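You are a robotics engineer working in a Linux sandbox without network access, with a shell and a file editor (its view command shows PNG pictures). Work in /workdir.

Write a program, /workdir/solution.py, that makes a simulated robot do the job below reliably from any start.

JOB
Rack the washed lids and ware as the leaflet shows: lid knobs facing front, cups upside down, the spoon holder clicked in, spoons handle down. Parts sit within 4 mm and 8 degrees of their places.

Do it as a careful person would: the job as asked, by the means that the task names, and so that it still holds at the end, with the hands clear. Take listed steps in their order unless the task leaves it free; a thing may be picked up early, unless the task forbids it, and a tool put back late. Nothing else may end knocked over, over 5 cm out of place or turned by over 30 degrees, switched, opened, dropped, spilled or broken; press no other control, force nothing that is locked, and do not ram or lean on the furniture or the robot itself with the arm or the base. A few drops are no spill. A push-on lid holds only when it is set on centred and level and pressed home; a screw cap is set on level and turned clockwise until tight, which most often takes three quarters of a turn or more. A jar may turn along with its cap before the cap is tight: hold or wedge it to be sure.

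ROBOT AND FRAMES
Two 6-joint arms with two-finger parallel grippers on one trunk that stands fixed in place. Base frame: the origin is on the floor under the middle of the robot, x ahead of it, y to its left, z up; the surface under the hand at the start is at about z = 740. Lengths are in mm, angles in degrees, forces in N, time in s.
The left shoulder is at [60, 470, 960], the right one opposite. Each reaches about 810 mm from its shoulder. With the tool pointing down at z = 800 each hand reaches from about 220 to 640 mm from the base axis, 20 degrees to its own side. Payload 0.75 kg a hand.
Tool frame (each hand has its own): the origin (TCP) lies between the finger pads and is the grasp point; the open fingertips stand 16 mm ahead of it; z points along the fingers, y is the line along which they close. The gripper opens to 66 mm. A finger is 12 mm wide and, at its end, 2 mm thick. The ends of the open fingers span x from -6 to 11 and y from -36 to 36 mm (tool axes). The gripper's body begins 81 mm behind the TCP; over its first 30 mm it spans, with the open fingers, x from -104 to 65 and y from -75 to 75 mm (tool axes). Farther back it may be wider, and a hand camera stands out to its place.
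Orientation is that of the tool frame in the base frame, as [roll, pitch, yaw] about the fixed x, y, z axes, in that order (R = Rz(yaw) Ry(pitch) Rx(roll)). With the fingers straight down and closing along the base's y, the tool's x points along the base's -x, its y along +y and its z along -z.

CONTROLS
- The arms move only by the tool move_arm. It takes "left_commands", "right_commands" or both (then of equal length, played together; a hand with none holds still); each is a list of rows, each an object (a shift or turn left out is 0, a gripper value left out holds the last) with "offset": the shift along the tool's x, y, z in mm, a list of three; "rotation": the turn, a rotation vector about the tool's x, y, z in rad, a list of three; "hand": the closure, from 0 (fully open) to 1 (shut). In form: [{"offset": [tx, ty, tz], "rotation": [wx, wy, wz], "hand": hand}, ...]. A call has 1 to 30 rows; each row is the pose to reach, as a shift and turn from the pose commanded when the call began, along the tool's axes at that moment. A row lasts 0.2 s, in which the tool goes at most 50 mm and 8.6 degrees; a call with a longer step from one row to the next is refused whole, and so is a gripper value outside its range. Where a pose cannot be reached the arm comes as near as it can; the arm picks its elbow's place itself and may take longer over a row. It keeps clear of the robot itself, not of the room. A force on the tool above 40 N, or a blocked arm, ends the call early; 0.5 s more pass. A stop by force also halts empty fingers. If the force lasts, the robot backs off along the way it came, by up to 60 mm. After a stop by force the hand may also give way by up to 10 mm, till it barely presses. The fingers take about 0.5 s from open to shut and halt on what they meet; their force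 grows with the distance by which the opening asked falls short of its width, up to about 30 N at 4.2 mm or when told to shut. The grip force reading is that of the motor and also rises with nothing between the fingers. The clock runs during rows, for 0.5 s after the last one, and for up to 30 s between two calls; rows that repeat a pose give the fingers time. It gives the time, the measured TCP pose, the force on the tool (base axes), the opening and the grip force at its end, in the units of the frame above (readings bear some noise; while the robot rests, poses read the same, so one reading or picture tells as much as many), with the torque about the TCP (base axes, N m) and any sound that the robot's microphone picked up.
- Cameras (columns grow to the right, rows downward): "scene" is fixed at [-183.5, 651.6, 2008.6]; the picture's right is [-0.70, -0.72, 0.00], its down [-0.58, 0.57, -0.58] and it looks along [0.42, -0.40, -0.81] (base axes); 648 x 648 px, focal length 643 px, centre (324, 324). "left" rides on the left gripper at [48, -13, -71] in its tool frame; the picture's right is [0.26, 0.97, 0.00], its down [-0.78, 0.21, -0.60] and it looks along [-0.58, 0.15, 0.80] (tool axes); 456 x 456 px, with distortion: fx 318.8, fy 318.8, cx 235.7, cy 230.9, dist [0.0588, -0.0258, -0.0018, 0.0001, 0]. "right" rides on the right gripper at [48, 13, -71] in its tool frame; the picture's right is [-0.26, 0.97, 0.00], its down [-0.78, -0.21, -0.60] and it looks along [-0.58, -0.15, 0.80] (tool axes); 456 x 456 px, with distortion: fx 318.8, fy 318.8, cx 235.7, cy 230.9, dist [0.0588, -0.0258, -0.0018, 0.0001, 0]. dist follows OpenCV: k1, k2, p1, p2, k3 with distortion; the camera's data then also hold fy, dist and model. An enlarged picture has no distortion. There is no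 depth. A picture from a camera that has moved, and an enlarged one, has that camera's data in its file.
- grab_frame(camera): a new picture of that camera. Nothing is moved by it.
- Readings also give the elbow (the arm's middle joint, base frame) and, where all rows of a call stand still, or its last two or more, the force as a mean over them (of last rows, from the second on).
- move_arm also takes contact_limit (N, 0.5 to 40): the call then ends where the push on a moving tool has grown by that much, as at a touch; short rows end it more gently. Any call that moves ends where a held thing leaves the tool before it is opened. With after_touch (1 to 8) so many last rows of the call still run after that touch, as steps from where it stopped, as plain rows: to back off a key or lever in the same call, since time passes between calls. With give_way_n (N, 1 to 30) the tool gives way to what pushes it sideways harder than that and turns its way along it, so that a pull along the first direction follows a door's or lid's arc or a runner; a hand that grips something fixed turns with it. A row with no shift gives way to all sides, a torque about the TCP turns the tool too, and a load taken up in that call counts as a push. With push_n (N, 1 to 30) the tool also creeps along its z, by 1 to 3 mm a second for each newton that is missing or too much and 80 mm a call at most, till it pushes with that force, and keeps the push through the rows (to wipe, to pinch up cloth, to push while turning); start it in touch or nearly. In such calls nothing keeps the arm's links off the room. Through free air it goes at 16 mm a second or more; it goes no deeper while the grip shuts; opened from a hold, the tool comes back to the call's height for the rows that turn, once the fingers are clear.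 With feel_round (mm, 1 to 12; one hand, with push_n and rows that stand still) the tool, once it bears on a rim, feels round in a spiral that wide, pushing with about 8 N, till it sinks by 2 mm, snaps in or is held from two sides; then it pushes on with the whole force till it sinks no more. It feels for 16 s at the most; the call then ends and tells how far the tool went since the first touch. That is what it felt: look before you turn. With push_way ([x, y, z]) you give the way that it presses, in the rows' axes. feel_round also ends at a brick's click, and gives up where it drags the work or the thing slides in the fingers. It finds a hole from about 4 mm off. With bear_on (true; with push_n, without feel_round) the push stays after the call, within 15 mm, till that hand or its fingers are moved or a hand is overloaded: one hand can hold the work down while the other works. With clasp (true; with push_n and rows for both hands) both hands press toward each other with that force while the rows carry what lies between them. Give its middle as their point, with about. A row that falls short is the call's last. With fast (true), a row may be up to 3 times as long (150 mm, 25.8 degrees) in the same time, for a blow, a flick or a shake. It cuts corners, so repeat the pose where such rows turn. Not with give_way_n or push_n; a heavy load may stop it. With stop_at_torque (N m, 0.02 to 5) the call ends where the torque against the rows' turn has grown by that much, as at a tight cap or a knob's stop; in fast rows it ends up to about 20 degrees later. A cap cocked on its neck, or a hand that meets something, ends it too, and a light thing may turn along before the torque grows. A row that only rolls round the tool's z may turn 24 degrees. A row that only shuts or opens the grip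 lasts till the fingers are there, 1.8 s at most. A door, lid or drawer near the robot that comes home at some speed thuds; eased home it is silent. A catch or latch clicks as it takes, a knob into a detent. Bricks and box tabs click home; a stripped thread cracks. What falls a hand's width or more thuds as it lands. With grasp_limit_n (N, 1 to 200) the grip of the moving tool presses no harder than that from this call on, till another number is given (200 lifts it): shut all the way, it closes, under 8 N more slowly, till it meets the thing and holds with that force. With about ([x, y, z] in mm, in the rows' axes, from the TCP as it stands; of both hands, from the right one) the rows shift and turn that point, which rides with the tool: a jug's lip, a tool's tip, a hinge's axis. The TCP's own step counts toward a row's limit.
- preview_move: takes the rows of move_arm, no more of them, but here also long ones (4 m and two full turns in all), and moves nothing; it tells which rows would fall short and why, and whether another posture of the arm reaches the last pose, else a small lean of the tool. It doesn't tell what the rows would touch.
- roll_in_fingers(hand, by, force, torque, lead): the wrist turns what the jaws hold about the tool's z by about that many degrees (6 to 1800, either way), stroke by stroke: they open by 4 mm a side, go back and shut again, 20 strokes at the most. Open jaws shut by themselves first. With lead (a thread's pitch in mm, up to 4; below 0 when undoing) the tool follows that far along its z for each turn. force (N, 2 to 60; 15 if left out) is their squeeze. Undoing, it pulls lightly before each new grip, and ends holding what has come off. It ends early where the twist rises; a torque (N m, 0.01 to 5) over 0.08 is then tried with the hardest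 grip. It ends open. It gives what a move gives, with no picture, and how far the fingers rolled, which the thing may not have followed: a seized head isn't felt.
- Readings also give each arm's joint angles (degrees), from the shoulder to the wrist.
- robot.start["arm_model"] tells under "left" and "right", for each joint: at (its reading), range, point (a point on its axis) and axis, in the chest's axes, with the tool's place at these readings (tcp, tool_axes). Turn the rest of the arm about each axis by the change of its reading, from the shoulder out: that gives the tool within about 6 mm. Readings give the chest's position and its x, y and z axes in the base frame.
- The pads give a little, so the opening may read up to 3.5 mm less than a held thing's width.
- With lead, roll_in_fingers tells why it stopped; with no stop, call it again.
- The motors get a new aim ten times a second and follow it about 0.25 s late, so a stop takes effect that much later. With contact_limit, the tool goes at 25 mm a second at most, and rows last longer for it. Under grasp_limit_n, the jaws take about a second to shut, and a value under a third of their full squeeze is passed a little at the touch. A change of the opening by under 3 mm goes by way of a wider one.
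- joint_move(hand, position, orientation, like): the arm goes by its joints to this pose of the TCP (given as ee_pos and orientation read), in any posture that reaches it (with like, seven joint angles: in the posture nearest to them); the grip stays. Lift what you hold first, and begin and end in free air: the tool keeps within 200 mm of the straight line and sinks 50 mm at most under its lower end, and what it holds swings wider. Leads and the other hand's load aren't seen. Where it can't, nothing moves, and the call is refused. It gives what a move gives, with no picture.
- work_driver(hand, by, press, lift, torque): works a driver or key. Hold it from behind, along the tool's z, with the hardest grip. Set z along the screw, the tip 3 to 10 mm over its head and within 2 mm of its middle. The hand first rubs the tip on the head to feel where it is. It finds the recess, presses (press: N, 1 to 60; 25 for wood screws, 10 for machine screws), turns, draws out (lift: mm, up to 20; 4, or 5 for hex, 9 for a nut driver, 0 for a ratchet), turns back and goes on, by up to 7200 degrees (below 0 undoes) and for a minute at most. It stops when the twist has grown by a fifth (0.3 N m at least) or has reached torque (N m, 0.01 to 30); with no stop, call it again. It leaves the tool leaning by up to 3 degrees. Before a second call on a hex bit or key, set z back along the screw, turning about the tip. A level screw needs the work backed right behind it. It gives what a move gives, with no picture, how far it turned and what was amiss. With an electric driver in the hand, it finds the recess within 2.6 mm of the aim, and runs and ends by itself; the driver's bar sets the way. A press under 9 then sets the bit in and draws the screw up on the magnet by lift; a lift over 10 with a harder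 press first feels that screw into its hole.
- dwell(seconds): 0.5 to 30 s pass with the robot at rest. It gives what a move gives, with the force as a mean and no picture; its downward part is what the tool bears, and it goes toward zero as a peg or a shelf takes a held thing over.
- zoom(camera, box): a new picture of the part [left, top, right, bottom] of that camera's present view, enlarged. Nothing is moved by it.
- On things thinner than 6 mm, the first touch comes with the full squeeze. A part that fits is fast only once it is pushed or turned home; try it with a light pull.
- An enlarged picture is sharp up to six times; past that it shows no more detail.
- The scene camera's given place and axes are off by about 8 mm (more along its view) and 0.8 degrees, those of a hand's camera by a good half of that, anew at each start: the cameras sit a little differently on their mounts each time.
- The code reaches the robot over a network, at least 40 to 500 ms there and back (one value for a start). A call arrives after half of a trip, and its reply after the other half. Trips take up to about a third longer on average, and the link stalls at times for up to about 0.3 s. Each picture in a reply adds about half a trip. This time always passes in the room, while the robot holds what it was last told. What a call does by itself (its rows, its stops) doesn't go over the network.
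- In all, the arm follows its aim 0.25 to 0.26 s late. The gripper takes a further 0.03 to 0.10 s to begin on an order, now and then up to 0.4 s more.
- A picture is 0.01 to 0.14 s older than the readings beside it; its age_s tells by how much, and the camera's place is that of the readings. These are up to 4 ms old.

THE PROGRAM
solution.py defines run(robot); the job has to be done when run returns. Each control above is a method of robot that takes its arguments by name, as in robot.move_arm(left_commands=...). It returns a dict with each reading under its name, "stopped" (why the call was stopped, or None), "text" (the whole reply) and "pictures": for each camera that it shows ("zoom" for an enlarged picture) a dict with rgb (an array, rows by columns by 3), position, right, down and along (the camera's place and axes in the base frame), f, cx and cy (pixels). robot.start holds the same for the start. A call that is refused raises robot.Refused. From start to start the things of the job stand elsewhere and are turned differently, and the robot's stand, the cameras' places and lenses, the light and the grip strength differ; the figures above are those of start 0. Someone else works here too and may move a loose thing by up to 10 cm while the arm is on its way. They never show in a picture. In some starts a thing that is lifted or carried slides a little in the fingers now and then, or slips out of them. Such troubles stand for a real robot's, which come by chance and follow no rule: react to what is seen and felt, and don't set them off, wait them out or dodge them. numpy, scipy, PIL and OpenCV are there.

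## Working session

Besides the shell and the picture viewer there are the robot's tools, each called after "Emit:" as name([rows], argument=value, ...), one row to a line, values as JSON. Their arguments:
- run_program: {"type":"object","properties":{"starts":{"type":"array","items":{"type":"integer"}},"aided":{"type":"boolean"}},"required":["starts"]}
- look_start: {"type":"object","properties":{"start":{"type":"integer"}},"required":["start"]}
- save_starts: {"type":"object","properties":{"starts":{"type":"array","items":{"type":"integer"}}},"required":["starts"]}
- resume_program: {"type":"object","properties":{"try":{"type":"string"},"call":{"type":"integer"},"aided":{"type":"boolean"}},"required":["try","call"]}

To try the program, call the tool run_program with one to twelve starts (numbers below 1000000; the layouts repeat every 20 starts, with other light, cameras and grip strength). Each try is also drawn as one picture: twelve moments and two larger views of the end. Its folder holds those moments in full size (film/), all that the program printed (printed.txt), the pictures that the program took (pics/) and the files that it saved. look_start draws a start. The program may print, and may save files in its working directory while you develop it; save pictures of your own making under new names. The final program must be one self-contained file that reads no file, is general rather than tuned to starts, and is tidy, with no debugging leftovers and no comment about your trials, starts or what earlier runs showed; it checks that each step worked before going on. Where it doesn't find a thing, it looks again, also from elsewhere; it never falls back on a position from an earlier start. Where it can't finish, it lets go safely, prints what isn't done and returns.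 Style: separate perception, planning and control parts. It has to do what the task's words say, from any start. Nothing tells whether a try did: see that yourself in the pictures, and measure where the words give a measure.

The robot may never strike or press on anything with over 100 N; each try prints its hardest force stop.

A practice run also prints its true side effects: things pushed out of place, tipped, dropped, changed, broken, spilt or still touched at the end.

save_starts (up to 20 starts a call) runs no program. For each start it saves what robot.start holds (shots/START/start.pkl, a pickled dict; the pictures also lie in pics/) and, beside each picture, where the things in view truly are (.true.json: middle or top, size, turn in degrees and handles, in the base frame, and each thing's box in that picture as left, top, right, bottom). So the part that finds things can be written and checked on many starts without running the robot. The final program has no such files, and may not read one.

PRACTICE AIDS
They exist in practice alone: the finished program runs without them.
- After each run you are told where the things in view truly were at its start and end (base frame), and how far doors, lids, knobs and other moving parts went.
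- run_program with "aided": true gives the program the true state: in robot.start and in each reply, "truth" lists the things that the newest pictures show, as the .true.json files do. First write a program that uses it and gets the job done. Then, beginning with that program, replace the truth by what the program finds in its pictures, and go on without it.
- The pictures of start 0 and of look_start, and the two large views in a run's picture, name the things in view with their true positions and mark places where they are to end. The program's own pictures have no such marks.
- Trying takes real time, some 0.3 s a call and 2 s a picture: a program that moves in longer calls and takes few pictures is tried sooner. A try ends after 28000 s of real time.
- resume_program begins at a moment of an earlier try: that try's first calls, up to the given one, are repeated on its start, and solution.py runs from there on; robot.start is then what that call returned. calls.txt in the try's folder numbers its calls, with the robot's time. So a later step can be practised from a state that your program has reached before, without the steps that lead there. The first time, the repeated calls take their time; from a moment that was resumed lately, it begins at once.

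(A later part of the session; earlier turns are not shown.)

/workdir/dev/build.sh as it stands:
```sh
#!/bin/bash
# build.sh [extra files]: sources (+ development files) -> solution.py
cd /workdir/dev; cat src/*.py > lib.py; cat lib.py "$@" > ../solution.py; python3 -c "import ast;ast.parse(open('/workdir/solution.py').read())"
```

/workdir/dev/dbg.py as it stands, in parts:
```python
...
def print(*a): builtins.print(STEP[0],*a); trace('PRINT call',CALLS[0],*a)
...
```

```bash
cd /workdir/dev; cat src/50_planning.py; cat dbg.py mk.py
```

```text
# ======================================================================================================================
# Planning
# ======================================================================================================================

ROBOT_TABLE = Solids.box([-260, -620, 50], [178, 620, 96])
TRAY_RIMS = Solids.box([-500, -1500, -100], [1500, 1500, 15])
UNSEEN_THINGS = Solids.box([-500, -1500, -100], [1500, 1500, 110])
BEHIND_RACK = Solids.box([0, -225, 0], [20, 225, 310]).moved(shift(168) @ rot_y(23)) + Solids.box([345, -1500, 0], [500, 1500, 900]) \
    + Solids.box([-500, -1200, 0], [500, -980, 900])
CLOTHS = Solids.box([-180, 600, 0], [300, 900, 60])
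JOINT_LEVERS = np.array([10.0, 10.0, 7.0, 3.5, 4.0, 2.5])  # about how far a degree moves the hand
PLAN_LOW, PLAN_HIGH = np.array([-120.0, -70, 22, -160, 11, -165]), np.array([120.0, 68, 150, 160, 114, 165])
PLAN_SLACK = np.array([8.0, 1.5, 5, 8, 5, 4])  # how far a correction may go beyond these


class Thing:
    """A piece of ware: where it was last seen, whether it is held or lost, and the place in the rack that it is meant for."""

    def __init__(self, kind, pose):
        self.kind, self.shape, self.pose = kind, SHAPES[kind], pose
        self.first_pose, self.place = pose, None
        self.held, self.lost, self.snapped = False, False, False

    def points(self):
        """A few dozen points spread over it."""
        return apply(self.pose, self.shape.balls[::1 + len(self.shape.balls) // 40, :3])


class Room:
    """What is known to stand round the robot."""

    def __init__(self):
        self.rack, self.things, self.surveyed = None, [], False
        self.level_patches = []  # middle and radius of each patch that a wide thing has lain on

    def missing(self, kind):
        return WARE[kind] - sum(thing.kind == kind for thing in self.things)

    def unassigned(self, kind):
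        return [thing for thing in self.things if thing.kind == kind and not thing.place]

    def meant_for(self, place):
        return next((thing for thing in self.things if thing.place is place), None)

    def assign(self, thing, place):
        thing.place = place
        if thing.kind in LID_SIZES:
            self.level_patches.append((thing.pose[:3, 3].copy(), LID_SIZES[thing.kind][0]))

    def loose_near(self, thing):
        """The things round one that are still waiting for their turn."""
        return [t for t in self.things if not t.place and norm(t.pose[:3, 3] - thing.pose[:3, 3]) < 260]

    def ware(self, without=()):
        return Solids.join(t.shape.solids.moved(t.pose) for t in self.things if not (t.held or t in without))

    def fixtures(self):
        if self.rack is None:
            return ROBOT_TABLE + BEHIND_RACK.moved(shift(440)).only([True, True, False])
        return ROBOT_TABLE + (RACK.solids + BEHIND_RACK).moved(self.rack)

    def near_work(self, without=()):
        """What a hand must miss when it reaches down to a thing."""
        return self.fixtures() + self.ware(without)

    def on_the_way(self, without=()):
        """What a hand must miss on its way from one place to the next."""
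        if not self.surveyed:
            return self.fixtures() + UNSEEN_THINGS
        return self.fixtures() + self.ware(without) + TRAY_RIMS + CLOTHS.moved(self.rack)

    def in_rack(self, points):
        return (abs(apply(inverse(self.rack), points)[..., :2]) < [145, 185]).all(-1)

    def relief(self, spots, thing):
        """The height of what lies at some spots on the counter, but for one thing."""
        points, eye = np.c_[spots, np.zeros(len(spots))], np.r_[spots.mean(0), 1e5]
        solids = self.near_work([thing])
        tops = np.concatenate([eye[2] * (1 - solids.free_share(eye, part)) for part in np.array_split(points, 1 + len(points) // 2000)])
        return np.maximum(tops, np.where(self.in_rack(points), RACK_FLOOR, TRAY / 2))

    def ground(self, thing):
        """The height of the surface that a thing rests on: the rack's floor, a tray or the counter."""
        balls = move_balls(thing.pose, thing.shape.balls)
        if self.in_rack(thing.pose[:3, 3]):
            return RACK_FLOOR
        return TRAY if (balls[:, 2] - balls[:, 3]).min() > TRAY / 2 else 0.0

    def free_spots(self, thing):
        """Poses at which a thing can be stood for a while: where it was found, where a wide thing has lain, or in the rack."""
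        radius = (norm(thing.shape.balls[:, :2], axis=1) + thing.shape.balls[:, 3]).max()
        spots = [middle + way * (size - radius) for middle, size in self.level_patches if size > radius for way in circle(8)]
        if thing.kind in CUP_SIZES:
            spots += list(apply(self.rack, [(x, y, RACK_FLOOR) for x, y in [(-28, -30), (-28, -53)] + SHORT_PEGS]))
        poses = [thing.first_pose] + [shift(*spot) @ rot_z(heading(thing.first_pose)) for spot in spots if thing.kind != "spoon"]
        obstacles = self.ware([thing])
        return [pose for pose in poses if obstacles.gap(move_balls(pose, thing.shape.balls)) > 5]


class Body:
    """An arm's bulk in the world, with its fingers at one opening and perhaps a load: a shape and its pose in the tool frame."""

    def __init__(self, side, shoulder, opening, load=None):
        self.side, self.shoulder, self.opening, self.load = side, shoulder, opening, load
        loads = [move_balls(load[1], load[0].balls)] if load else []
        self.front = np.vstack([finger_balls(opening)] + loads)
        self.hand = hand_balls(side) + [0, 0, 0, 3]

    def holding(self, opening, load=None):
        return Body(self.side, self.shoulder, opening, load)

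    def tool(self, joints):
        return self.shoulder @ tool_pose(joints)

    def solve(self, tools, loosely=False):
        """The joints for tool poses; NaN where they are out of range."""
        joints, slack = solve_joints(inverse(self.shoulder) @ tools)[..., 0, :], PLAN_SLACK * loosely
        return np.where(((joints > PLAN_LOW - slack) & (joints < PLAN_HIGH + slack)).all(-1, keepdims=True), joints, np.nan)

    def line(self, start, end, step=8.0):
        """The joints along the straight way between two tool poses."""
        twist = to_twist(inverse(start) @ end)
        count = math.ceil(max(norm(twist[:3]), 3 * norm(twist[3:]), 1e-3) / step)
        return self.solve(between(start, end, np.linspace(0, 1, count + 1)), loosely=True)

    def limbs(self, links):
        base = self.shoulder[:3, 3]
        return [(base - 130 * EZ, base + 30 * EZ, 70)] + limb_ends(links)

    def solids(self, joints, with_load=True):
        links = self.shoulder @ link_poses(joints)
        parts = [Solids.rod(*limb) for limb in self.limbs(links)] + [hand_solids(self.opening).moved(links[6])]
        return Solids.join(parts + ([self.load[0].solids.moved(links[6] @ self.load[1])] if self.load and with_load else []))

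    def gap(self, joints, obstacles):
        """The least distance from the obstacles and from the arm itself."""
        links = self.shoulder @ link_poses(joints)
        limbs = self.limbs(links)
        front, hand = move_balls(links[6], self.front), move_balls(links[6], self.hand)
        arm = np.vstack([ball_chain(a, b, r + 4, r + 4, 2 + int(norm(b - a) / 45)) for a, b, r in limbs[2:]])
        own = Solids.join(Solids.rod(*limb) for limb in limbs[:4])
        return min(obstacles.gap(front, 40), obstacles.gap(hand, 40), obstacles.gap(arm, 40), TRAY_RIMS.gap(hand, 40),
                   own.gap(np.vstack([front, hand[self.hand[:, 2] > -140]]), 40) + 6)

    def least_gap(self, path, obstacles, enough=-np.inf):
        """The least gap along a path; the search ends at once when it falls to enough."""
        least = -np.inf if np.isnan(path).any() else np.inf
        for joints in path:
            if least <= enough:
                break
            least = min(least, self.gap(joints, obstacles))
        return least

    def free(self, start, end, obstacles, margin, end_margins):
        """Whether the straight join of two postures keeps a margin, which may be smaller towards either end."""
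        length, done = travel_length(start, end), 0.0
        while done < length:
            gap = self.gap(start + (end - start) * done / length, obstacles)
            wanted = min(margin, end_margins[0] + 0.12 * max(done - 20, 0), end_margins[1] + 0.12 * max(length - done - 20, 0))
            if gap < wanted:
                return False
            done += max(gap - wanted / 2, 5.0)
        return True

    def is_low(self, joints):
        """Whether the fingers or their load are as low as the ware on the counter."""
        return move_balls(self.tool(joints), self.front)[:, 2].min() < 105


def travel_length(start, end):
    return norm((end - start) * JOINT_LEVERS, axis=-1)


def strain(joints):
    """How near a posture comes to the ends of the joints' ranges: 0 when well inside, NaN when outside."""
    room = np.minimum(joints - PLAN_LOW, PLAN_HIGH - joints)
    return (np.maximum(1 - room / [18, 8, 18, 18, 14, 18], 0) ** 2).sum(-1)


def plan_path(body, start, goal, obstacles, margin):
    """Postures from start to goal whose straight joins keep clear of the obstacles and rather high up, or None."""
    ends = {k: body.gap(joints, obstacles) - 1.5 for k, joints in enumerate((start, goal))}
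    if not (body.is_low(start) or body.is_low(goal)) and body.free(start, goal, obstacles, margin, ends):
        return [start, goal]
    random = np.random.default_rng(0)
    nodes = [start, goal]
    for joints, height, back in itertools.product((start, goal, (start + goal) / 2), (30, 80, 150, 220), (0, 60)):
        nodes.append(body.solve(shift(z=height) @ body.tool(joints) @ shift(z=-back)))
    for spread in (0, 12, 25, 40):
        around = between_joints(start, goal, random.uniform(size=30 if spread else 0)) + [0, -spread / 2, 0, 0, 0, 0]
        nodes += list(np.clip(around + random.normal(size=around.shape) * spread, PLAN_LOW, PLAN_HIGH))
        nodes = nodes[:2] + [n for n in nodes[2:] if not np.isnan(n).any() and body.gap(n, obstacles) > margin]
        low = np.array([body.is_low(node) for node in nodes], float)
        lengths = travel_length(np.array(nodes)[:, None], np.array(nodes)) * (1 + low + low[:, None]) + 60
        checked = set()
        for _ in range(150):
            before = csgraph.dijkstra(lengths, indices=1, return_predecessors=True)[1]
            if before[0] < 0:
                break
            route = [0]
            while route[-1] != 1:
                route.append(before[route[-1]])
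            for i, j in set(zip(route, route[1:])) - checked:
                if not body.free(nodes[i], nodes[j], obstacles, margin, [ends.get(k, margin) for k in (i, j)]):
                    lengths[i, j] = lengths[j, i] = np.inf
                    break
                checked.add((i, j))
            else:
                return [nodes[i] for i in route]
    return None


def between_joints(start, end, shares):
    return start + np.multiply.outer(shares, end - start)


def viewpoints(body, target, distances, elevations, rolls=(0,)):
    """Postures in which the hand's camera sees a point between the open fingers, and where the camera then is."""
    mount = camera_mount(body.side)
    sight = frame(mount[:3, 3], [-0.48, -0.13 * MIRROR[body.side], 0.87], EX)
    azimuth, elevation, roll, distance = grid(range(-180, 180, 15), elevations, rolls, distances).T
    eyes = shift(*target) @ rot_z(azimuth) @ rot_y(90 + elevation) @ rot_z(roll)
    eyes[:, :3, 3] -= distance[:, None] * eyes[:, :3, 2]
    joints = body.solve(eyes @ inverse(sight))
    reached = ~np.isnan(joints[:, 0])
    return joints[reached], eyes[reached, :3, 3]


def clearest_view(body, lens, postures, costs, points, screens, obstacles, margin):
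    """The index of the free posture for which its cost and the share of the points that it does not see are least."""
    least, best = np.inf, None
    for index in np.argsort(costs)[:250]:
        if costs[index] >= least:
            break
        tool = body.tool(postures[index])
        camera = Camera(lens, tool @ camera_mount(body.side), hand_solids(body.opening).moved(tool))
        cost = costs[index] + 3 * (1 - camera.sees(points, screens).mean())
        if cost < least and body.gap(postures[index], obstacles) >= margin:
            least, best = cost, index
    return best


def above(tool, ground):
    """A tool pose, raised as far as is needed to keep the fingertips out of the ground."""
    corners = apply(tool, grid([-2.5, 7.5], [0], [FINGERTIP]))
    return shift(z=max(ground - corners[:, 2].min(), 0)) @ tool


def lowest_points(points):
    """Of the points of a thing that is let down, those that go in first."""
    return points[points[:, 2] < points[:, 2].min() + 12]


def steps_down(start, end):
    return np.linspace(start, end, math.ceil((start - end) / 9) + 2)[1:]


def rest_postures(side):
    """Postures with the hand drawn in and high up."""
    return np.array([[waist * MIRROR[side], lean, 112, 0, 92, 0] for waist in (0, -25, 25, -50, -75) for lean in (-38, -52)], float)


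def telling_postures(calibration, side, postures, now):
    """The postures in the order of how much a sight of the rack from them would tell, less a little for the way there."""
    noise = np.array([0.6] * 3 + [0.1] * 3)
    slopes = np.array([calibration.slopes(side, joints - calibration.offsets(side)) for joints in postures]) / noise[:, None]
    gains = np.linalg.slogdet(np.eye(6) + slopes @ calibration.covariance @ np.swapaxes(slopes, 1, 2))[1]
    return np.argsort(travel_length(now, postures) / 2500 - gains / gains.max() * 2)

import pickle, time, traceback, base64, zlib, builtins, sys
_LOGF=open('trace.txt','w')
def trace(*a): builtins.print(*a,file=_LOGF,flush=True)
def print(*a): builtins.print(STEP[0],*a); trace('PRINT call',CALLS[0],*a)
np.set_printoptions(precision=1,suppress=True,linewidth=220)
LOG=[]; VIEWS=[]; QUIET=[True]; CALLS=[0]; CHECK={}; MOVES=[]; TRUTH=[]; SERVO=[]; STEP=['prep']; JOB=[]; LASTPIC=[None]; NOW=[0]; PLACES=leaflet_places(); GOES=[]
def vid(view): return view.id
def wrap(cls,name):
    def deco(f):
        old=getattr(cls,name); setattr(cls,name,lambda *a,**k:f(old,*a,**k))
    return deco
@wrap(Cameras,'take')
def _(old,self,name,*a,**k):
    v=old(self,name,*a,**k); v.id=len(VIEWS)
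    VIEWS.append(dict(name=name,file=LASTPIC[0],call=CALLS[0],pic=dict(f=v.focal,cx=v.centre[0]+.5,cy=v.centre[1]+.5,dist=v.lens),pose=v.pose,blockers=(v.blockers.poses,v.blockers.halves,v.blockers.rounds))); return v
_OTH={}
def others_id(o):
    key=(o.poses.tobytes(),o.halves.tobytes())
    return _OTH.setdefault(hash(key),(o.poses,o.halves,o.rounds))
@wrap(Fit,'__init__')
def _(old,self,shape,guess,spread,views,others=Solids(),pivot=None,search=True,**k):
    old(self,shape,guess,spread,views,others,pivot,search,**k)
    kind=[k for k,s in SHAPES.items() if s is shape]; kind=kind[0] if kind else 'rack'; by=sys._getframe(2).f_code.co_name; by2=sys._getframe(3).f_code.co_name
    if search or kind=='rack' or by2=='is_gone' and self.seen>.6 and self.support<.7:
        LOG.append(dict(kind=kind,guess=guess,spread=spread,views=[vid(v) for v in views],others=others_id(others),pivot=pivot,search=search,pose=self.pose,support=self.support,supports=self.supports,seen=self.seen,call=CALLS[0],by=by2,score=self.score))
        trace('  fit#%d'%(len(LOG)-1),'c%d'%CALLS[0],by2,kind,LOG[-1]['views'],'sup %.2f'%self.support,{k:int(100*v) for k,v in self.supports.items()},'seen %.1f'%self.seen,'tw',self.twist)
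@wrap(Arm,'settle')
def _(old,self,tool,tol=1.0,points=np.zeros((1,3)),*a,**k):
    n=CALLS[0]; m0=self.miss(tool,points).mean(0); r=old(self,tool,tol,points,*a,**k); trace('  settle',m0,'->',self.miss(tool,points).mean(0),'%d calls'%(CALLS[0]-n)); return r
@wrap(Arm,'let_down')
def _(old,self,tool,heights,points,*a,**k):
    out=[]; sl=self.follow
    def slide(path):
        sl(path); t=self.body.tool(path[-1]); m=self.miss(t,points).mean(0); out.append('%.0f:(%.1f %.1f %.1f|%.0f)'%(t[2,3]-tool[2,3],*m,self.reply[self.side+'_ft_force'][2]))
    self.follow=slide
    try: r=old(self,tool,heights,points,*a,**k)
    finally: del self.follow; trace('  down c%d'%CALLS[0],' '.join(out))
    return r
@wrap(Arm,'set_opening')
def _(old,self,o,**k):
    old(self,o,**k)
    if o==0: trace('  shut c%d %s: width %.1f force %.1f'%(CALLS[0],self.side,self.width,self.reply[self.side+'_gripper_force']),'az %.0f el %.0f'%(math.degrees(math.atan2(self.tool[1,2],self.tool[0,2])),math.degrees(math.asin(-self.tool[2,2]))),self.joints.round())
@wrap(Arm,'follow')
def _(old,self,path):
    j0=self.joints.copy()
    try: old(self,path)
    finally: SERVO.append(dict(call=CALLS[0],side=self.side,j0=j0,goal=path[-1],j1=self.joints.copy(),path=np.float32(path),n=len(path),width=self.width,held=(self.thing.kind,self.hold.pose) if self.thing else None))
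for _n in ('seek','put_away','click_in','let_go','review','survey','calibrate','withdraw'):
    def _mk(n):
        @wrap(Job,n)
        def _(old,self,*a,**k):
            trace(' >',n,*[x for x in a if isinstance(x,str)],'c%d'%CALLS[0]); return old(self,*a,**k)
    _mk(_n)
@wrap(Job,'carry')
def _(old,self,side,station):
    trace(' > carry',side,'to',station.place.name if station.place else ('air' if station.taker else 'spot'),station.poses[0][:3,3],'c%d'%CALLS[0]); return old(self,side,station)
@wrap(Job,'recover')
def _(old,self,trouble):
    trace(''.join(traceback.format_list([f for f in traceback.extract_tb(trouble.__traceback__) if f.name not in('_','<lambda>')][-3:])) if not isinstance(trouble,Setback) else '  in '+' '.join(f.name for f in traceback.extract_tb(trouble.__traceback__) if f.name not in('_','<lambda>'))); old(self,trouble)
class Proxy:
    def __init__(self,robot): self.robot=robot; self.start=robot.start; self.Refused=robot.Refused
    def __getattr__(self,name):
        def call(**k):
            r=getattr(self.robot,name)(**k); CALLS[0]+=1; t=r['text']; NOW[0]=r.get('time',NOW[0])
            MOVES.append((CALLS[0],name,list(k),{a:b for a,b in r.items() if a not in('pictures','truth','text')}))
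            extra=[l for l in t.split('\n') if not l.startswith(('left_','right_','time','chest','left joints','right joints')) and l.strip() and name not in('zoom','grab_frame')]
            if name in('zoom','grab_frame'):
                LASTPIC[0]='%03d_%s.png'%(CALLS[0],'zoom' if name=='zoom' else k['camera'])
                if 'truth' in r: TRUTH.append((CALLS[0],r['truth']))
            if r.get('stopped') or any(w in t.lower() for w in ('heard','leant','reach')): trace('  !! call',CALLS[0],name,' / '.join(extra)[:200])
            return r
        return call
def snapshot(job):
    A={s:dict({k:v for k,v in a.__dict__.items() if k not in('robot','calibration','hold','reply')},hold=dict(a.hold.__dict__,thing=job.room.things.index(a.thing)) if a.hold else None) for s,a in job.arms.items()}
    return zlib.compress(pickle.dumps(dict(call=CALLS[0],cal=job.calibration.__dict__,arms=A,scene=(job.cameras.scene_pose,job.cameras.scene_trusted),lenses={n:dict(p,rgb=np.zeros(np.shape(p['rgb']),np.uint8)) for n,p in job.cameras.lenses.items()},
        room={k:v for k,v in job.room.__dict__.items() if k!='things'},things=[(t.kind,{k:v for k,v in t.__dict__.items() if k not in('shape','place')},t.place.name if t.place else None) for t in job.room.things])))
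def restore(robot,blob):
    d=pickle.loads(zlib.decompress(base64.b64decode(blob))); robot.start=dict(robot.start,pictures=d['lenses']); job=Job(robot); CALLS[0]=d['call']
    job.calibration.__dict__.update(d['cal']); job.room.__dict__.update(d['room']); job.cameras.scene_pose,job.cameras.scene_trusted=d['scene']
    for kind,dd,pl in d['things']:
        t=Thing(kind,dd['pose']); t.__dict__.update(dd); t.place=next((p for p in PLACES if p.name==pl),None); job.room.things.append(t)
    for s,a in job.arms.items():
        e=d['arms'][s]; h=e.pop('hold',None); a.__dict__.update(e)
        if h: a.hold=Hold(**dict(h,thing=job.room.things[h['thing']]))
    return job
def dump():
    job=JOB[0]; pickle.dump(dict(views=VIEWS,fits=LOG,check=CHECK,moves=MOVES,truth=TRUTH,servo=SERVO,rack=job.room.rack,things=[(t.kind,t.pose,t.place.name if t.place else None) for t in job.room.things],shoulders={s:job.calibration.shoulder(s) for s in SIDES}),open('log.pkl','wb'))
@wrap(Job,'__init__')
def _(old,self,robot): old(self,robot); JOB[:]=[self]
@wrap(Job,'fill')
def _(old,self,place):
    i=[p.name for p in PLACES].index(place.name); STEP[0]='[%d]'%i; CHECK[i if i not in CHECK else i+100]=snapshot(self); dump(); trace('STEP',i,place.kind,'call',CALLS[0],'t %.0f cpu %.0f'%(NOW[0],time.process_time()))
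    old(self,place); t=self.room.meant_for(place)
    if t:
        P=inverse(self.room.rack)@t.pose
        trace('  RESULT',i,place.name,'OK' if self.filled(place) else 'FAIL',place.misfit(P),'yaw %.0f'%math.degrees(math.atan2(-P[1,2],-P[0,2])) if place.kind=='spoon' else '')
_run=run
def run(robot):
    t0=time.time()
    try: _run(Proxy(robot))
    except Exception: print(traceback.format_exc()[-700:])
    print('calls %d t %.0f cpu %.0f real %.0f'%(CALLS[0],NOW[0],time.process_time(),time.time()-t0)); dump()
"""mk.py: dev build; mk.py RUN KEY [extra.py]: build that resumes from a checkpoint"""
import sys,pickle,glob,base64,zlib,subprocess
extra=[a for a in sys.argv if a.endswith('.py')][1:]; A=[a for a in sys.argv if not a.endswith('.py')]
txt=''
if A:
    f=glob.glob('/workdir/runs/%s*/log.pkl'%A[0])[0]; b=pickle.load(open(f,'rb'))['check'][int(A[1])]
    print('try',f.split('/')[-2],'call',pickle.loads(zlib.decompress(b))['call'])
    txt='\ndef _run(robot):\n    job=restore(robot,%r); job.work_through(PLACES[:%s])\n'%(base64.b64encode(b).decode(),A[2] if len(A)>2 else 14)
open('/tmp/run.py','w').write(txt)
subprocess.run(['./build.sh','dbg.py',*extra,'/tmp/run.py'],cwd='/workdir/dev')
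```

```bash
cd /workdir/dev; cat dv.py ev.py ev2.py sf.py; python3 ev.py 029 | head -80
```

```text
from lib import *
import pickle, json, time, sys, glob
from PIL import Image
np.set_printoptions(precision=2,suppress=True,linewidth=200)
def tile(ims,nc,out='/tmp/a.png'):
    h=max(i.shape[0] for i in ims); w=max(i.shape[1] for i in ims)
    W=np.zeros((h*((len(ims)+nc-1)//nc),w*nc,3),np.uint8)
    for k,i in enumerate(ims): W[h*(k//nc):h*(k//nc)+i.shape[0],w*(k%nc):w*(k%nc)+i.shape[1]]=i
    Image.fromarray(W).save(out)
def show(view,items,size=456,crop=None,label='',gamma=.75,others=Solids(),raw=False):
    """items: (shape,pose); crop: margin factor round the first item"""
    pts=[]
    for shape,pose in items:
        o=Outline(shape,pose,view,others)
        if len(o): pts.append((o.trace(pose)[0],o.match(pose,.9*max(1.5,.8*o.scale))[3]))
    n=view.rgb.shape[0]; c=np.array([n/2,n/2]); h=n/2
    if crop and pts: lo,hi=pts[0][0].min(0),pts[0][0].max(0); c=(lo+hi)/2; h=min(max((hi-lo).max()/2*crop,20),n/2); c=np.clip(c,h,n-h)
    s=size/2/h; sg=-1 if view.pose[2,1]>0 else 1; s*=sg; M=np.array([[s,0,size/2-s*c[0]],[0,s,size/2-s*c[1]]])
    im=cv2.warpAffine((255*(view.rgb/255)**gamma).astype(np.uint8),M,(size,size),flags=cv2.INTER_CUBIC)
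    for u,f in ([] if raw else pts):
        for q,ok in zip(u@M[:,:2].T+M[:,2],f): cv2.circle(im,tuple(np.round(q*16).astype(int)),14,(0,255,0) if ok else (255,0,0),-1,cv2.LINE_AA,4)
    cv2.putText(im,label,(2,12),0,.45,(255,255,0),1,cv2.LINE_AA); return im
def rd(r,side):
    q=r[side+'_joint angles']; s=MIRROR[side]; return np.array([s*q[0],q[1],q[3],s*q[4],q[5],s*q[6]])
def pic_joints(pic,side,near): return nearest_joints(inverse(shoulder_pose(side))@camera_pose(pic)@inverse(camera_mount(side)),near)
KIND={'side plate':'plate','large pot lid':'large lid','medium pot lid':'medium lid','small pot lid':'small lid','tea tumbler':'tumbler','chutney bowl':'bowl','dessert spoon':'spoon','spoon holder':'holder'}
def mkview(v): return View(v['pic'],v['pose'],Solids(*v['blockers']))
def load(run):
    L=pickle.load(open(glob.glob('../runs/%s*/log.pkl'%run)[0],'rb')); L['start']=int(glob.glob('../runs/%s*/log.pkl'%run)[0].split('start')[1].split('/')[0]); return L
def truth(start,rack=None):
    T=json.load(open('/workdir/shots/%d/pics/000_scene.true.json'%(start%20)))['things']
    r=[t for t in T if t['name']=='draining rack'][0]; R=shift(r['centre'][0],r['centre'][1])@rot_z(r['yaw']+90)
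    M=np.eye(4) if rack is None else rack@inverse(R); out=[]
    for t in T:
        if t['name'] in KIND:
            k=KIND[t['name']]; z=t['foot_top_z'][0]-740 if k!='spoon' else t['centre'][2]-740
            out.append((k,M@shift(t['centre'][0],t['centre'][1],z)@rot_z(t['yaw'])))
    return out,M@R
def load(run):
    f=glob.glob('/workdir/runs/%s*/log.pkl'%run)[0]; L=pickle.load(open(f,'rb')); L['start']=int(f.split('start')[1].split('/')[0].split('_')[0]); L['dir']=f[:-7]
    for v in L['views']: v['dir']=L['dir']
    return L
def mkview(v):
    pic=v['pic'] if 'rgb' in v['pic'] else dict(v['pic'],rgb=np.array(Image.open(v['dir']+'pics/'+v['file']).convert('RGB')))
    return View(pic,v['pose'],Solids(*v['blockers']))
"""ev.py RUN: the true end poses against the places (aided runs)"""
from dv import *
PL=leaflet_places()
def final(L):
    last={}
    n0=max(c for c,_ in L['truth'])
    for c,tr in L['truth'][::-1]:
        r=[t for t in tr if t['name']=='draining rack']
        if r: break
    r=r[0]; R=shift(r['centre'][0],r['centre'][1],0)@rot_z(r['yaw']+90)
    R=shift(r['centre'][0],r['centre'][1],0)@rot_z(heading(L['rack']))
    for c,tr in L['truth']:
        for t in tr:
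            if t['name'] not in KIND: continue
            p=apply(inverse(R),np.array(t['centre'])-[0,0,740])
            for i,pl in enumerate(PL):
                if pl.kind==KIND[t['name']] and norm((p-pl.pose[:3,3])[:2])<(17 if pl.kind=='spoon' else 45 if i<4 else 25) and (p[2]>25): last[i]=(p,t['tilt'],(t['yaw']-heading(R)+180)%360-180,c)
    return last
if __name__=='__main__':
  for d in sorted(glob.glob('/workdir/runs/%s_start*'%sys.argv[1])):
    L=load(d.split('/')[-1]); F=final(L); s='%d'%L['start']
    for i in range(4): s+=' %3.0f'%(F[i][1]-90)
    s+=' |h %.1f %d'%(F[4][0][2],F[4][1])
    for i in range(5,9): p=F[i][0]-PL[i].pose[:3,3]; s+=' |%4.1f %4.1f %3.1f t%3d y%3.0f'%(*p,F[i][1],F[i][2])
    s+=' |'+' '.join('%.1f/%d'%(norm((F[i][0]-PL[i].pose[:3,3])[:2]),F[i][1]) for i in range(9,14))
    print(s)
from ev import *
def series(L):
    r=[t for c,tr in L['truth'] for t in tr if t['name']=='draining rack'][-1]; R=shift(r['centre'][0],r['centre'][1],0)@rot_z(heading(L['rack']))
    tm={}; now=0
    for c,n,k,rep in L['moves']: now=rep.get('time',now); tm[c]=now
    S={}
    for c,tr in L['truth']:
        for t in tr:
            if t['name'] not in KIND: continue
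            p=apply(inverse(R),np.array(t['centre'])-[0,0,740])
            for i,pl in enumerate(PL):
                if pl.kind==KIND[t['name']] and norm((p-pl.pose[:3,3])[:2])<(17 if pl.kind=='spoon' else 45 if i<4 else 25) and 25<p[2]<pl.pose[2,3]+(5 if i<9 else 50): S.setdefault(i,[]).append((tm[c],p-pl.pose[:3,3],t['tilt'],(t['yaw']-heading(R)+180)%360-180,c))
    return S
if __name__=='__main__':
  for run in sys.argv[2:]:
    L=load(run); S=series(L)
    for i in eval(sys.argv[1]):
        s=''; last=None; t0=S[i][0][0]
        for t,p,tilt,yaw,c in S[i]:
            if last is None or abs(tilt-last[0])>=(2 if i>4 else 1) or (i>4 and abs(yaw-last[1])>6): s+=' %.0fs:%d'%(t-t0,tilt-90)+('(%.0f,%.0f y%.0f)'%(p[0],p[1],yaw) if i>4 else ''); last=(tilt,yaw)
        print(L['start'],i,s[:230])
"""sf.py RUN fit ids...: shows logged fits; env RAW=1 without overlay, SZ size, NC columns"""
from dv import *
import os
L=load(sys.argv[1]); ims=[]
for i in map(int,sys.argv[2:]):
    f=L['fits'][i]; sh=SHAPES.get(f['kind'],RACK)
    for v in f['views']:
        ims.append(show(mkview(L['views'][v]),[(sh,f['pose'])],size=int(os.environ.get('SZ',440)),crop=float(os.environ.get('CROP',1.3)),label='f%d v%d %s'%(i,v,L['views'][v]['name']),others=Solids(*f['others']),raw=os.environ.get('RAW')))
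tile(ims,int(os.environ.get('NC',4)))
100  -6  10  12  15 |h 48.0 2 |12.3  2.3 0.7 t 79 y 10 |12.4  1.3 -0.3 t 77 y  2 |11.6  0.3 -0.3 t 77 y -3 |11.8  1.3 -0.3 t 77 y -0 |1.3/0 1.1/0 2.9/0 2.0/0 1.4/0
101  -6  10  12  15 |h 47.0 2 |12.6  0.1 -0.3 t 77 y -0 |11.7  2.1 0.7 t 81 y 16 |10.8  1.0 0.7 t 81 y -0 | 9.9  1.0 0.7 t 84 y  2 |1.0/0 0.9/0 3.4/0 2.1/0 2.6/0
102  -6  10  12  15 |h 48.0 1 |10.3  7.6 0.7 t 83 y 42 |11.3  5.6 1.7 t 83 y 18 |11.2  4.6 1.7 t 85 y 17 |12.0  4.6 2.7 t 83 y 13 |2.8/0 3.2/0 2.2/0 1.9/0 1.5/0
103  -1  10  12  15 |h 48.0 1 |10.8  0.0 0.7 t 79 y -6 |10.5  1.0 0.7 t 78 y  7 |10.1 -1.0 -0.3 t 78 y -6 | 9.8 -1.0 -0.3 t 78 y -5 |0.9/0 2.1/0 2.5/0 2.2/0 2.8/0
104  -6  10  12  15 |h 47.0 0 | 9.4  3.7 0.7 t 86 y  3 |11.5  3.7 -0.3 t 78 y  8 | 9.7  2.7 0.7 t 84 y -8 |10.8  2.7 -0.3 t 79 y -1 |2.1/0 1.7/0 1.2/0 2.4/0 3.0/0
105  -6  10  12  15 |h 47.0 0 | 9.1 -1.9 0.7 t 83 y-34 |10.3  2.0 -0.3 t 79 y -0 |10.3  1.0 -0.3 t 78 y  2 | 9.4  1.0 0.7 t 81 y  1 |1.0/0 1.0/0 2.0/0 3.0/0 2.3/0
106  -6  10  12  15 |h 48.0 2 |12.4 -1.2 1.7 t 78 y-21 |11.6  0.8 1.7 t 83 y-19 |12.8  0.8 0.7 t 77 y -8 |13.0  0.8 -0.3 t 77 y -9 |1.6/0 3.2/0 2.4/0 2.8/0 1.6/0
107  -6  10  12  15 |h 48.0 1 |12.6  3.2 -0.3 t 78 y  2 |10.0  4.2 1.7 t 85 y 35 |10.4  4.2 1.7 t 83 y 29 |11.8  3.2 1.7 t 77 y  7 |2.8/0 1.0/0 2.7/0 1.7/0 1.2/0
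108  -2  10  12  15 |h 47.0 0 | 7.9 -2.3 0.7 t 87 y-45 |10.2  1.6 -0.3 t 78 y  5 |10.4  1.5 -0.3 t 78 y  4 | 8.5  0.6 0.7 t 86 y -1 |2.5/0 3.1/0 1.1/0 4.6/0 2.0/0
109  -6  10  12  15 |h 47.0 0 |11.1 -0.4 -0.3 t 78 y-15 |10.7  2.6 -0.3 t 79 y -5 |10.4  2.6 0.7 t 84 y -6 |10.1  1.6 0.7 t 83 y-15 |3.9/0 1.6/0 2.0/0 1.9/0 4.8/0
110  -4  10  12  15 |h 47.0 0 | 8.1 -1.8 0.7 t 84 y-30 |10.5  1.0 -0.3 t 78 y -1 | 8.8  2.1 0.7 t 85 y  0 | 9.0  1.0 0.7 t 83 y  1 |3.2/0 1.8/0 1.6/0 2.0/0 2.2/0
111  -6  10  12  15 |h 47.0 2 |10.6  3.4 0.7 t 85 y  5 |13.1  1.4 -0.3 t 77 y  1 |11.6  0.4 0.7 t 82 y  3 |13.1  0.4 -0.3 t 77 y  0 |1.6/0 2.9/0 3.6/0 2.3/0 2.4/0
```

```bash
cd /workdir/runs; for d in 029_start1*; do echo "== $d"; cat $d/printed.txt | head -20; done
```

```text
== 029_start100
[6] Trouble: the spoon is not where it was.
[6] Trouble: there is no way to bring the spoon to its place.
[6] Trouble: there is no way to bring the spoon to its place.
[6] Trouble: there is no way to bring the spoon to its place.
[6] Trouble: there is no way to bring the spoon to its place.
[6] Trouble: there is no way to bring the spoon to its place.
[7] Trouble: the spoon is not where it was.
[7] Trouble: there is no way to bring the spoon to its place.
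[7] Trouble: there is no way to bring the spoon to its place.
[7] Trouble: there is no way to bring the spoon to its place.
[7] Trouble: there is no way to bring the spoon to its place.
[7] Trouble: there is no way to bring the spoon to its place.
[6] Trouble: there is no way to bring the spoon to its place.
[6] Trouble: there is no way to bring the spoon to its place.
[6] Trouble: there is no way to bring the spoon to its place.
[6] Trouble: there is no way to bring the spoon to its place.
[6] Trouble: there is no way to bring the spoon to its place.
[6] Trouble: there is no way to bring the spoon to its place.
[7] Trouble: there is no way to bring the spoon to its place.
[7] Trouble: there is no way to bring the spoon to its place.
== 029_start101
[5] Trouble: the right hand finds no grip on the spoon.
[5] Trouble: there is no way to bring the spoon to its place.
[5] Trouble: there is no way to bring the spoon to its place.
[5] Trouble: there is no way to bring the spoon to its place.
[5] Trouble: there is no way to bring the spoon to its place.
[5] Trouble: there is no way to bring the spoon to its place.
[5] Trouble: there is no way to bring the spoon to its place.
[5] Trouble: there is no way to bring the spoon to its place.
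[5] Trouble: there is no way to bring the spoon to its place.
[5] Trouble: there is no way to bring the spoon to its place.
[5] Trouble: there is no way to bring the spoon to its place.
[5] Trouble: there is no way to bring the spoon to its place.
[5] Not done: spoon in tube 1.
[5] calls 994 t 1923 cpu 219 real 3554
== 029_start102
[5] Trouble: the right arm cannot reach that far.
[5] Trouble: the right arm cannot reach that far.
[13] All the ware is in the rack.
[13] calls 1002 t 1758 cpu 152 real 3185
== 029_start103
[5] Trouble: there is no way to bring the spoon to its place.
[5] Trouble: there is no way to bring the spoon to its place.
[5] Trouble: there is no way to bring the spoon to its place.
[5] Trouble: there is no way to bring the spoon to its place.
[5] Trouble: there is no way to bring the spoon to its place.
[5] Trouble: there is no way to bring the spoon to its place.
[5] Trouble: there is no way to bring the spoon to its place.
[5] Trouble: there is no way to bring the spoon to its place.
[5] Trouble: there is no way to bring the spoon to its place.
[5] Trouble: there is no way to bring the spoon to its place.
[5] Trouble: there is no way to bring the spoon to its place.
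[5] Trouble: there is no way to bring the spoon to its place.
[5] Not done: spoon in tube 1.
[5] calls 1266 t 2818 cpu 459 real 5265
== 029_start104
[6] Trouble: the right hand finds no grip on the spoon.
[6] Trouble: there is no way to bring the spoon to its place.
[6] Trouble: there is no way to bring the spoon to its place.
[6] Trouble: there is no way to bring the spoon to its place.
[6] Trouble: there is no way to bring the spoon to its place.
[6] Trouble: there is no way to bring the spoon to its place.
[6] Trouble: there is no way to bring the spoon to its place.
[6] Trouble: there is no way to bring the spoon to its place.
[6] Trouble: there is no way to bring the spoon to its place.
[6] Trouble: there is no way to bring the spoon to its place.
[6] Trouble: there is no way to bring the spoon to its place.
[6] Trouble: there is no way to bring the spoon to its place.
[6] Not done: spoon in tube 2.
[6] calls 1078 t 2080 cpu 234 real 3850
== 029_start105
[2] Not done: medium lid in slot 3.
[2] calls 1136 t 2128 cpu 1337 real 6332
== 029_start106
[2] All the ware is in the rack.
[2] calls 1087 t 1842 cpu 711 real 4920
== 029_start107
[5] Trouble: there is no way to bring the spoon to its place.
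[5] Trouble: there is no way to bring the spoon to its place.
[5] Trouble: there is no way to bring the spoon to its place.
[5] Trouble: there is no way to bring the spoon to its place.
[5] Trouble: there is no way to bring the spoon to its place.
[5] Trouble: there is no way to bring the spoon to its place.
[5] Trouble: there is no way to bring the spoon to its place.
[5] Trouble: there is no way to bring the spoon to its place.
[5] Trouble: there is no way to bring the spoon to its place.
[5] Trouble: there is no way to bring the spoon to its place.
[5] Trouble: there is no way to bring the spoon to its place.
[5] Trouble: there is no way to bring the spoon to its place.
[5] Not done: medium lid in slot 3, spoon in tube 1.
[5] calls 1129 t 2312 cpu 1486 real 6754
== 029_start108
[2] Not done: medium lid in slot 3.
[2] calls 1082 t 2096 cpu 1362 real 6323
== 029_start109
[5] Trouble: there is no way to bring the spoon to its place.
[5] Trouble: there is no way to bring the spoon to its place.
[5] Trouble: there is no way to bring the spoon to its place.
[5] Trouble: there is no way to bring the spoon to its place.
[5] Trouble: there is no way to bring the spoon to its place.
[5] Trouble: there is no way to bring the spoon to its place.
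[5] Trouble: there is no way to bring the spoon to its place.
[5] Trouble: there is no way to bring the spoon to its place.
[5] Trouble: there is no way to bring the spoon to its place.
[5] Trouble: there is no way to bring the spoon to its place.
[5] Trouble: there is no way to bring the spoon to its place.
[5] Trouble: there is no way to bring the spoon to its place.
[5] Not done: spoon in tube 1.
[5] calls 1085 t 2574 cpu 523 real 5212
== 029_start110
[3] Not done: medium lid in slot 3, small lid in slot 4.
[3] calls 1056 t 2404 cpu 2478 real 7729
== 029_start111
[0] Trouble: the plate has slipped out of the right hand.
[0] Trouble: the right arm was stopped: stopped in row 1 (right hand): the held thing left the tool; the commanded pose is now the measured one.
[5] Trouble: the right arm cannot reach that far.
[5] Trouble: there is no way to bring the spoon to its place.
[5] Trouble: there is no way to bring the spoon to its place.
[5] Trouble: there is no way to bring the spoon to its place.
[5] Trouble: there is no way to bring the spoon to its place.
[5] Trouble: there is no way to bring the spoon to its place.
[5] Trouble: there is no way to bring the spoon to its place.
[5] Trouble: there is no way to bring the spoon to its place.
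[5] Trouble: there is no way to bring the spoon to its place.
[5] Trouble: there is no way to bring the spoon to its place.
[5] Trouble: there is no way to bring the spoon to its place.
[5] Trouble: there is no way to bring the spoon to its place.
[5] Not done: spoon in tube 1.
[5] calls 1310 t 2412 cpu 494 real 4857
```

```bash
cd /workdir/runs; ls; ls 001*/ 001*/pics 002*/pics 003*/pics | head -80; ls /workdir
```

```text
002_start1
003_start0
004_start0
005_start0
005_start15
005_start2
006_start0
007_start0
008_start0
009_start0
010_start15
010_start2
010_start31
010_start38
010_start65
010_start9
011_start3
012_start3
013_start3
014_start3
015_start3
015_start47
016_start3
017_start3
018_start3
019_start3
020_start3
021_start3
022_start3
023_start3
024_start3
025_start3
026_start3
027_start3
028_start3
029_start100
029_start101
029_start102
029_start103
029_start104
029_start105
029_start106
029_start107
029_start108
029_start109
029_start110
029_start111
002_start1/pics:
000_left.json
000_left.png
000_right.json
000_right.png
000_scene.json
000_scene.png

003_start0/pics:
000_left.json
000_left.png
000_right.json
000_right.png
000_scene.json
000_scene.png
003_scene.json
003_scene.png
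004_zoom.json
004_zoom.png
005_zoom.json
005_zoom.png
006_zoom.json
006_zoom.png
007_zoom.json
007_zoom.png
009_right.json
009_right.png
011_zoom.json
011_zoom.png
012_zoom.json
012_zoom.png
013_zoom.json
013_zoom.png
014_zoom.json
014_zoom.png
015_zoom.json
015_zoom.png
016_zoom.json
016_zoom.png
017_zoom.json
017_zoom.png
018_zoom.json
018_zoom.png
019_zoom.json
019_zoom.png
dev
pics
runs
shots
solution.py
start0ls: cannot access '001*/': No such file or directory
ls: cannot access '001*/pics': No such file or directory
```

```bash
cd /workdir/runs/003_start0/pics; python3 -c "
from PIL import Image
import glob
fs=sorted(glob.glob('0*_zoom.png'))
ims=[Image.open(f).convert('RGB').resize((400,400)) for f in fs]
W=Image.new('RGB',(1600,400*((len(ims)+3)//4)))
for i,m in enumerate(ims): W.paste(m,(400*(i%4),400*(i//4)))
W.save('/tmp/a.png'); print(fs)
"; ls /workdir/pics
```

```text
['004_zoom.png', '005_zoom.png', '006_zoom.png', '007_zoom.png', '011_zoom.png', '012_zoom.png', '013_zoom.png', '014_zoom.png', '015_zoom.png', '016_zoom.png', '017_zoom.png', '018_zoom.png', '019_zoom.png']
```

View /tmp/a.png

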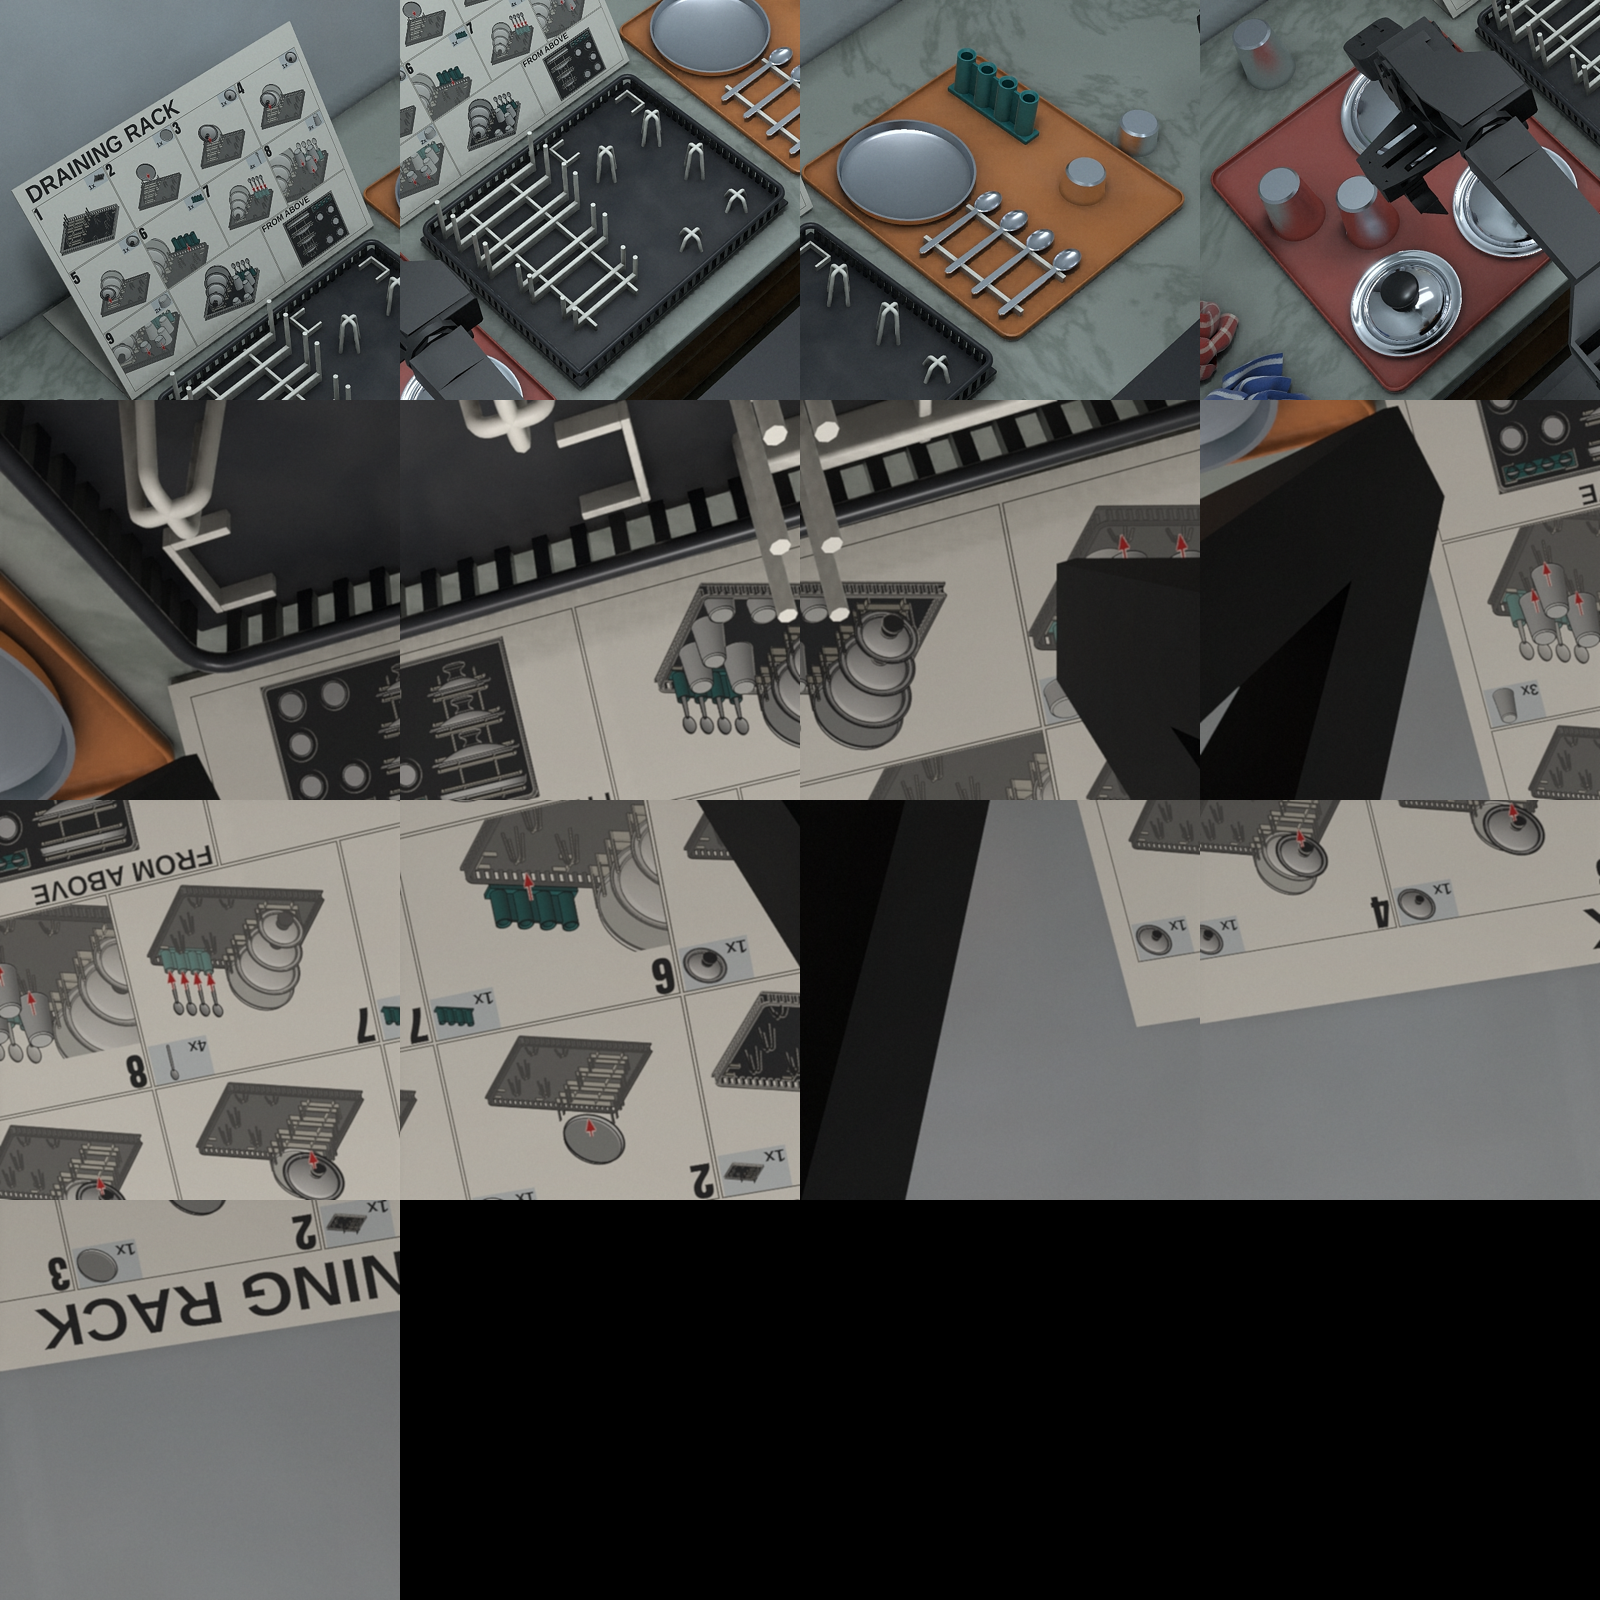

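```bash
cd /workdir/runs/003_start0/pics; python3 -c "
from PIL import Image
a=Image.open('011_zoom.png'); print(a.size)
fs=['011_zoom.png','012_zoom.png','015_zoom.png','014_zoom.png']
n=a.size[0]
def c(f,b): return Image.open(f).convert('RGB').crop([int(v*n) for v in b]).resize((760,760),Image.BICUBIC).rotate(180)
ims=[c('012_zoom.png',(0,.55,.45,1)),c('012_zoom.png',(.58,.45,1,.87)),c('015_zoom.png',(.33,.18,.83,.68)),c('014_zoom.png',(.68,0,1,.32))]
W=Image.new('RGB',(1520,1520))
for i,m in enumerate(ims): W.paste(m.point(lambda v:255*(v/255)**.7),(760*(i%2),760*(i//2)))
W.save('/tmp/a.png')
"
```

```text
(456, 456)
```

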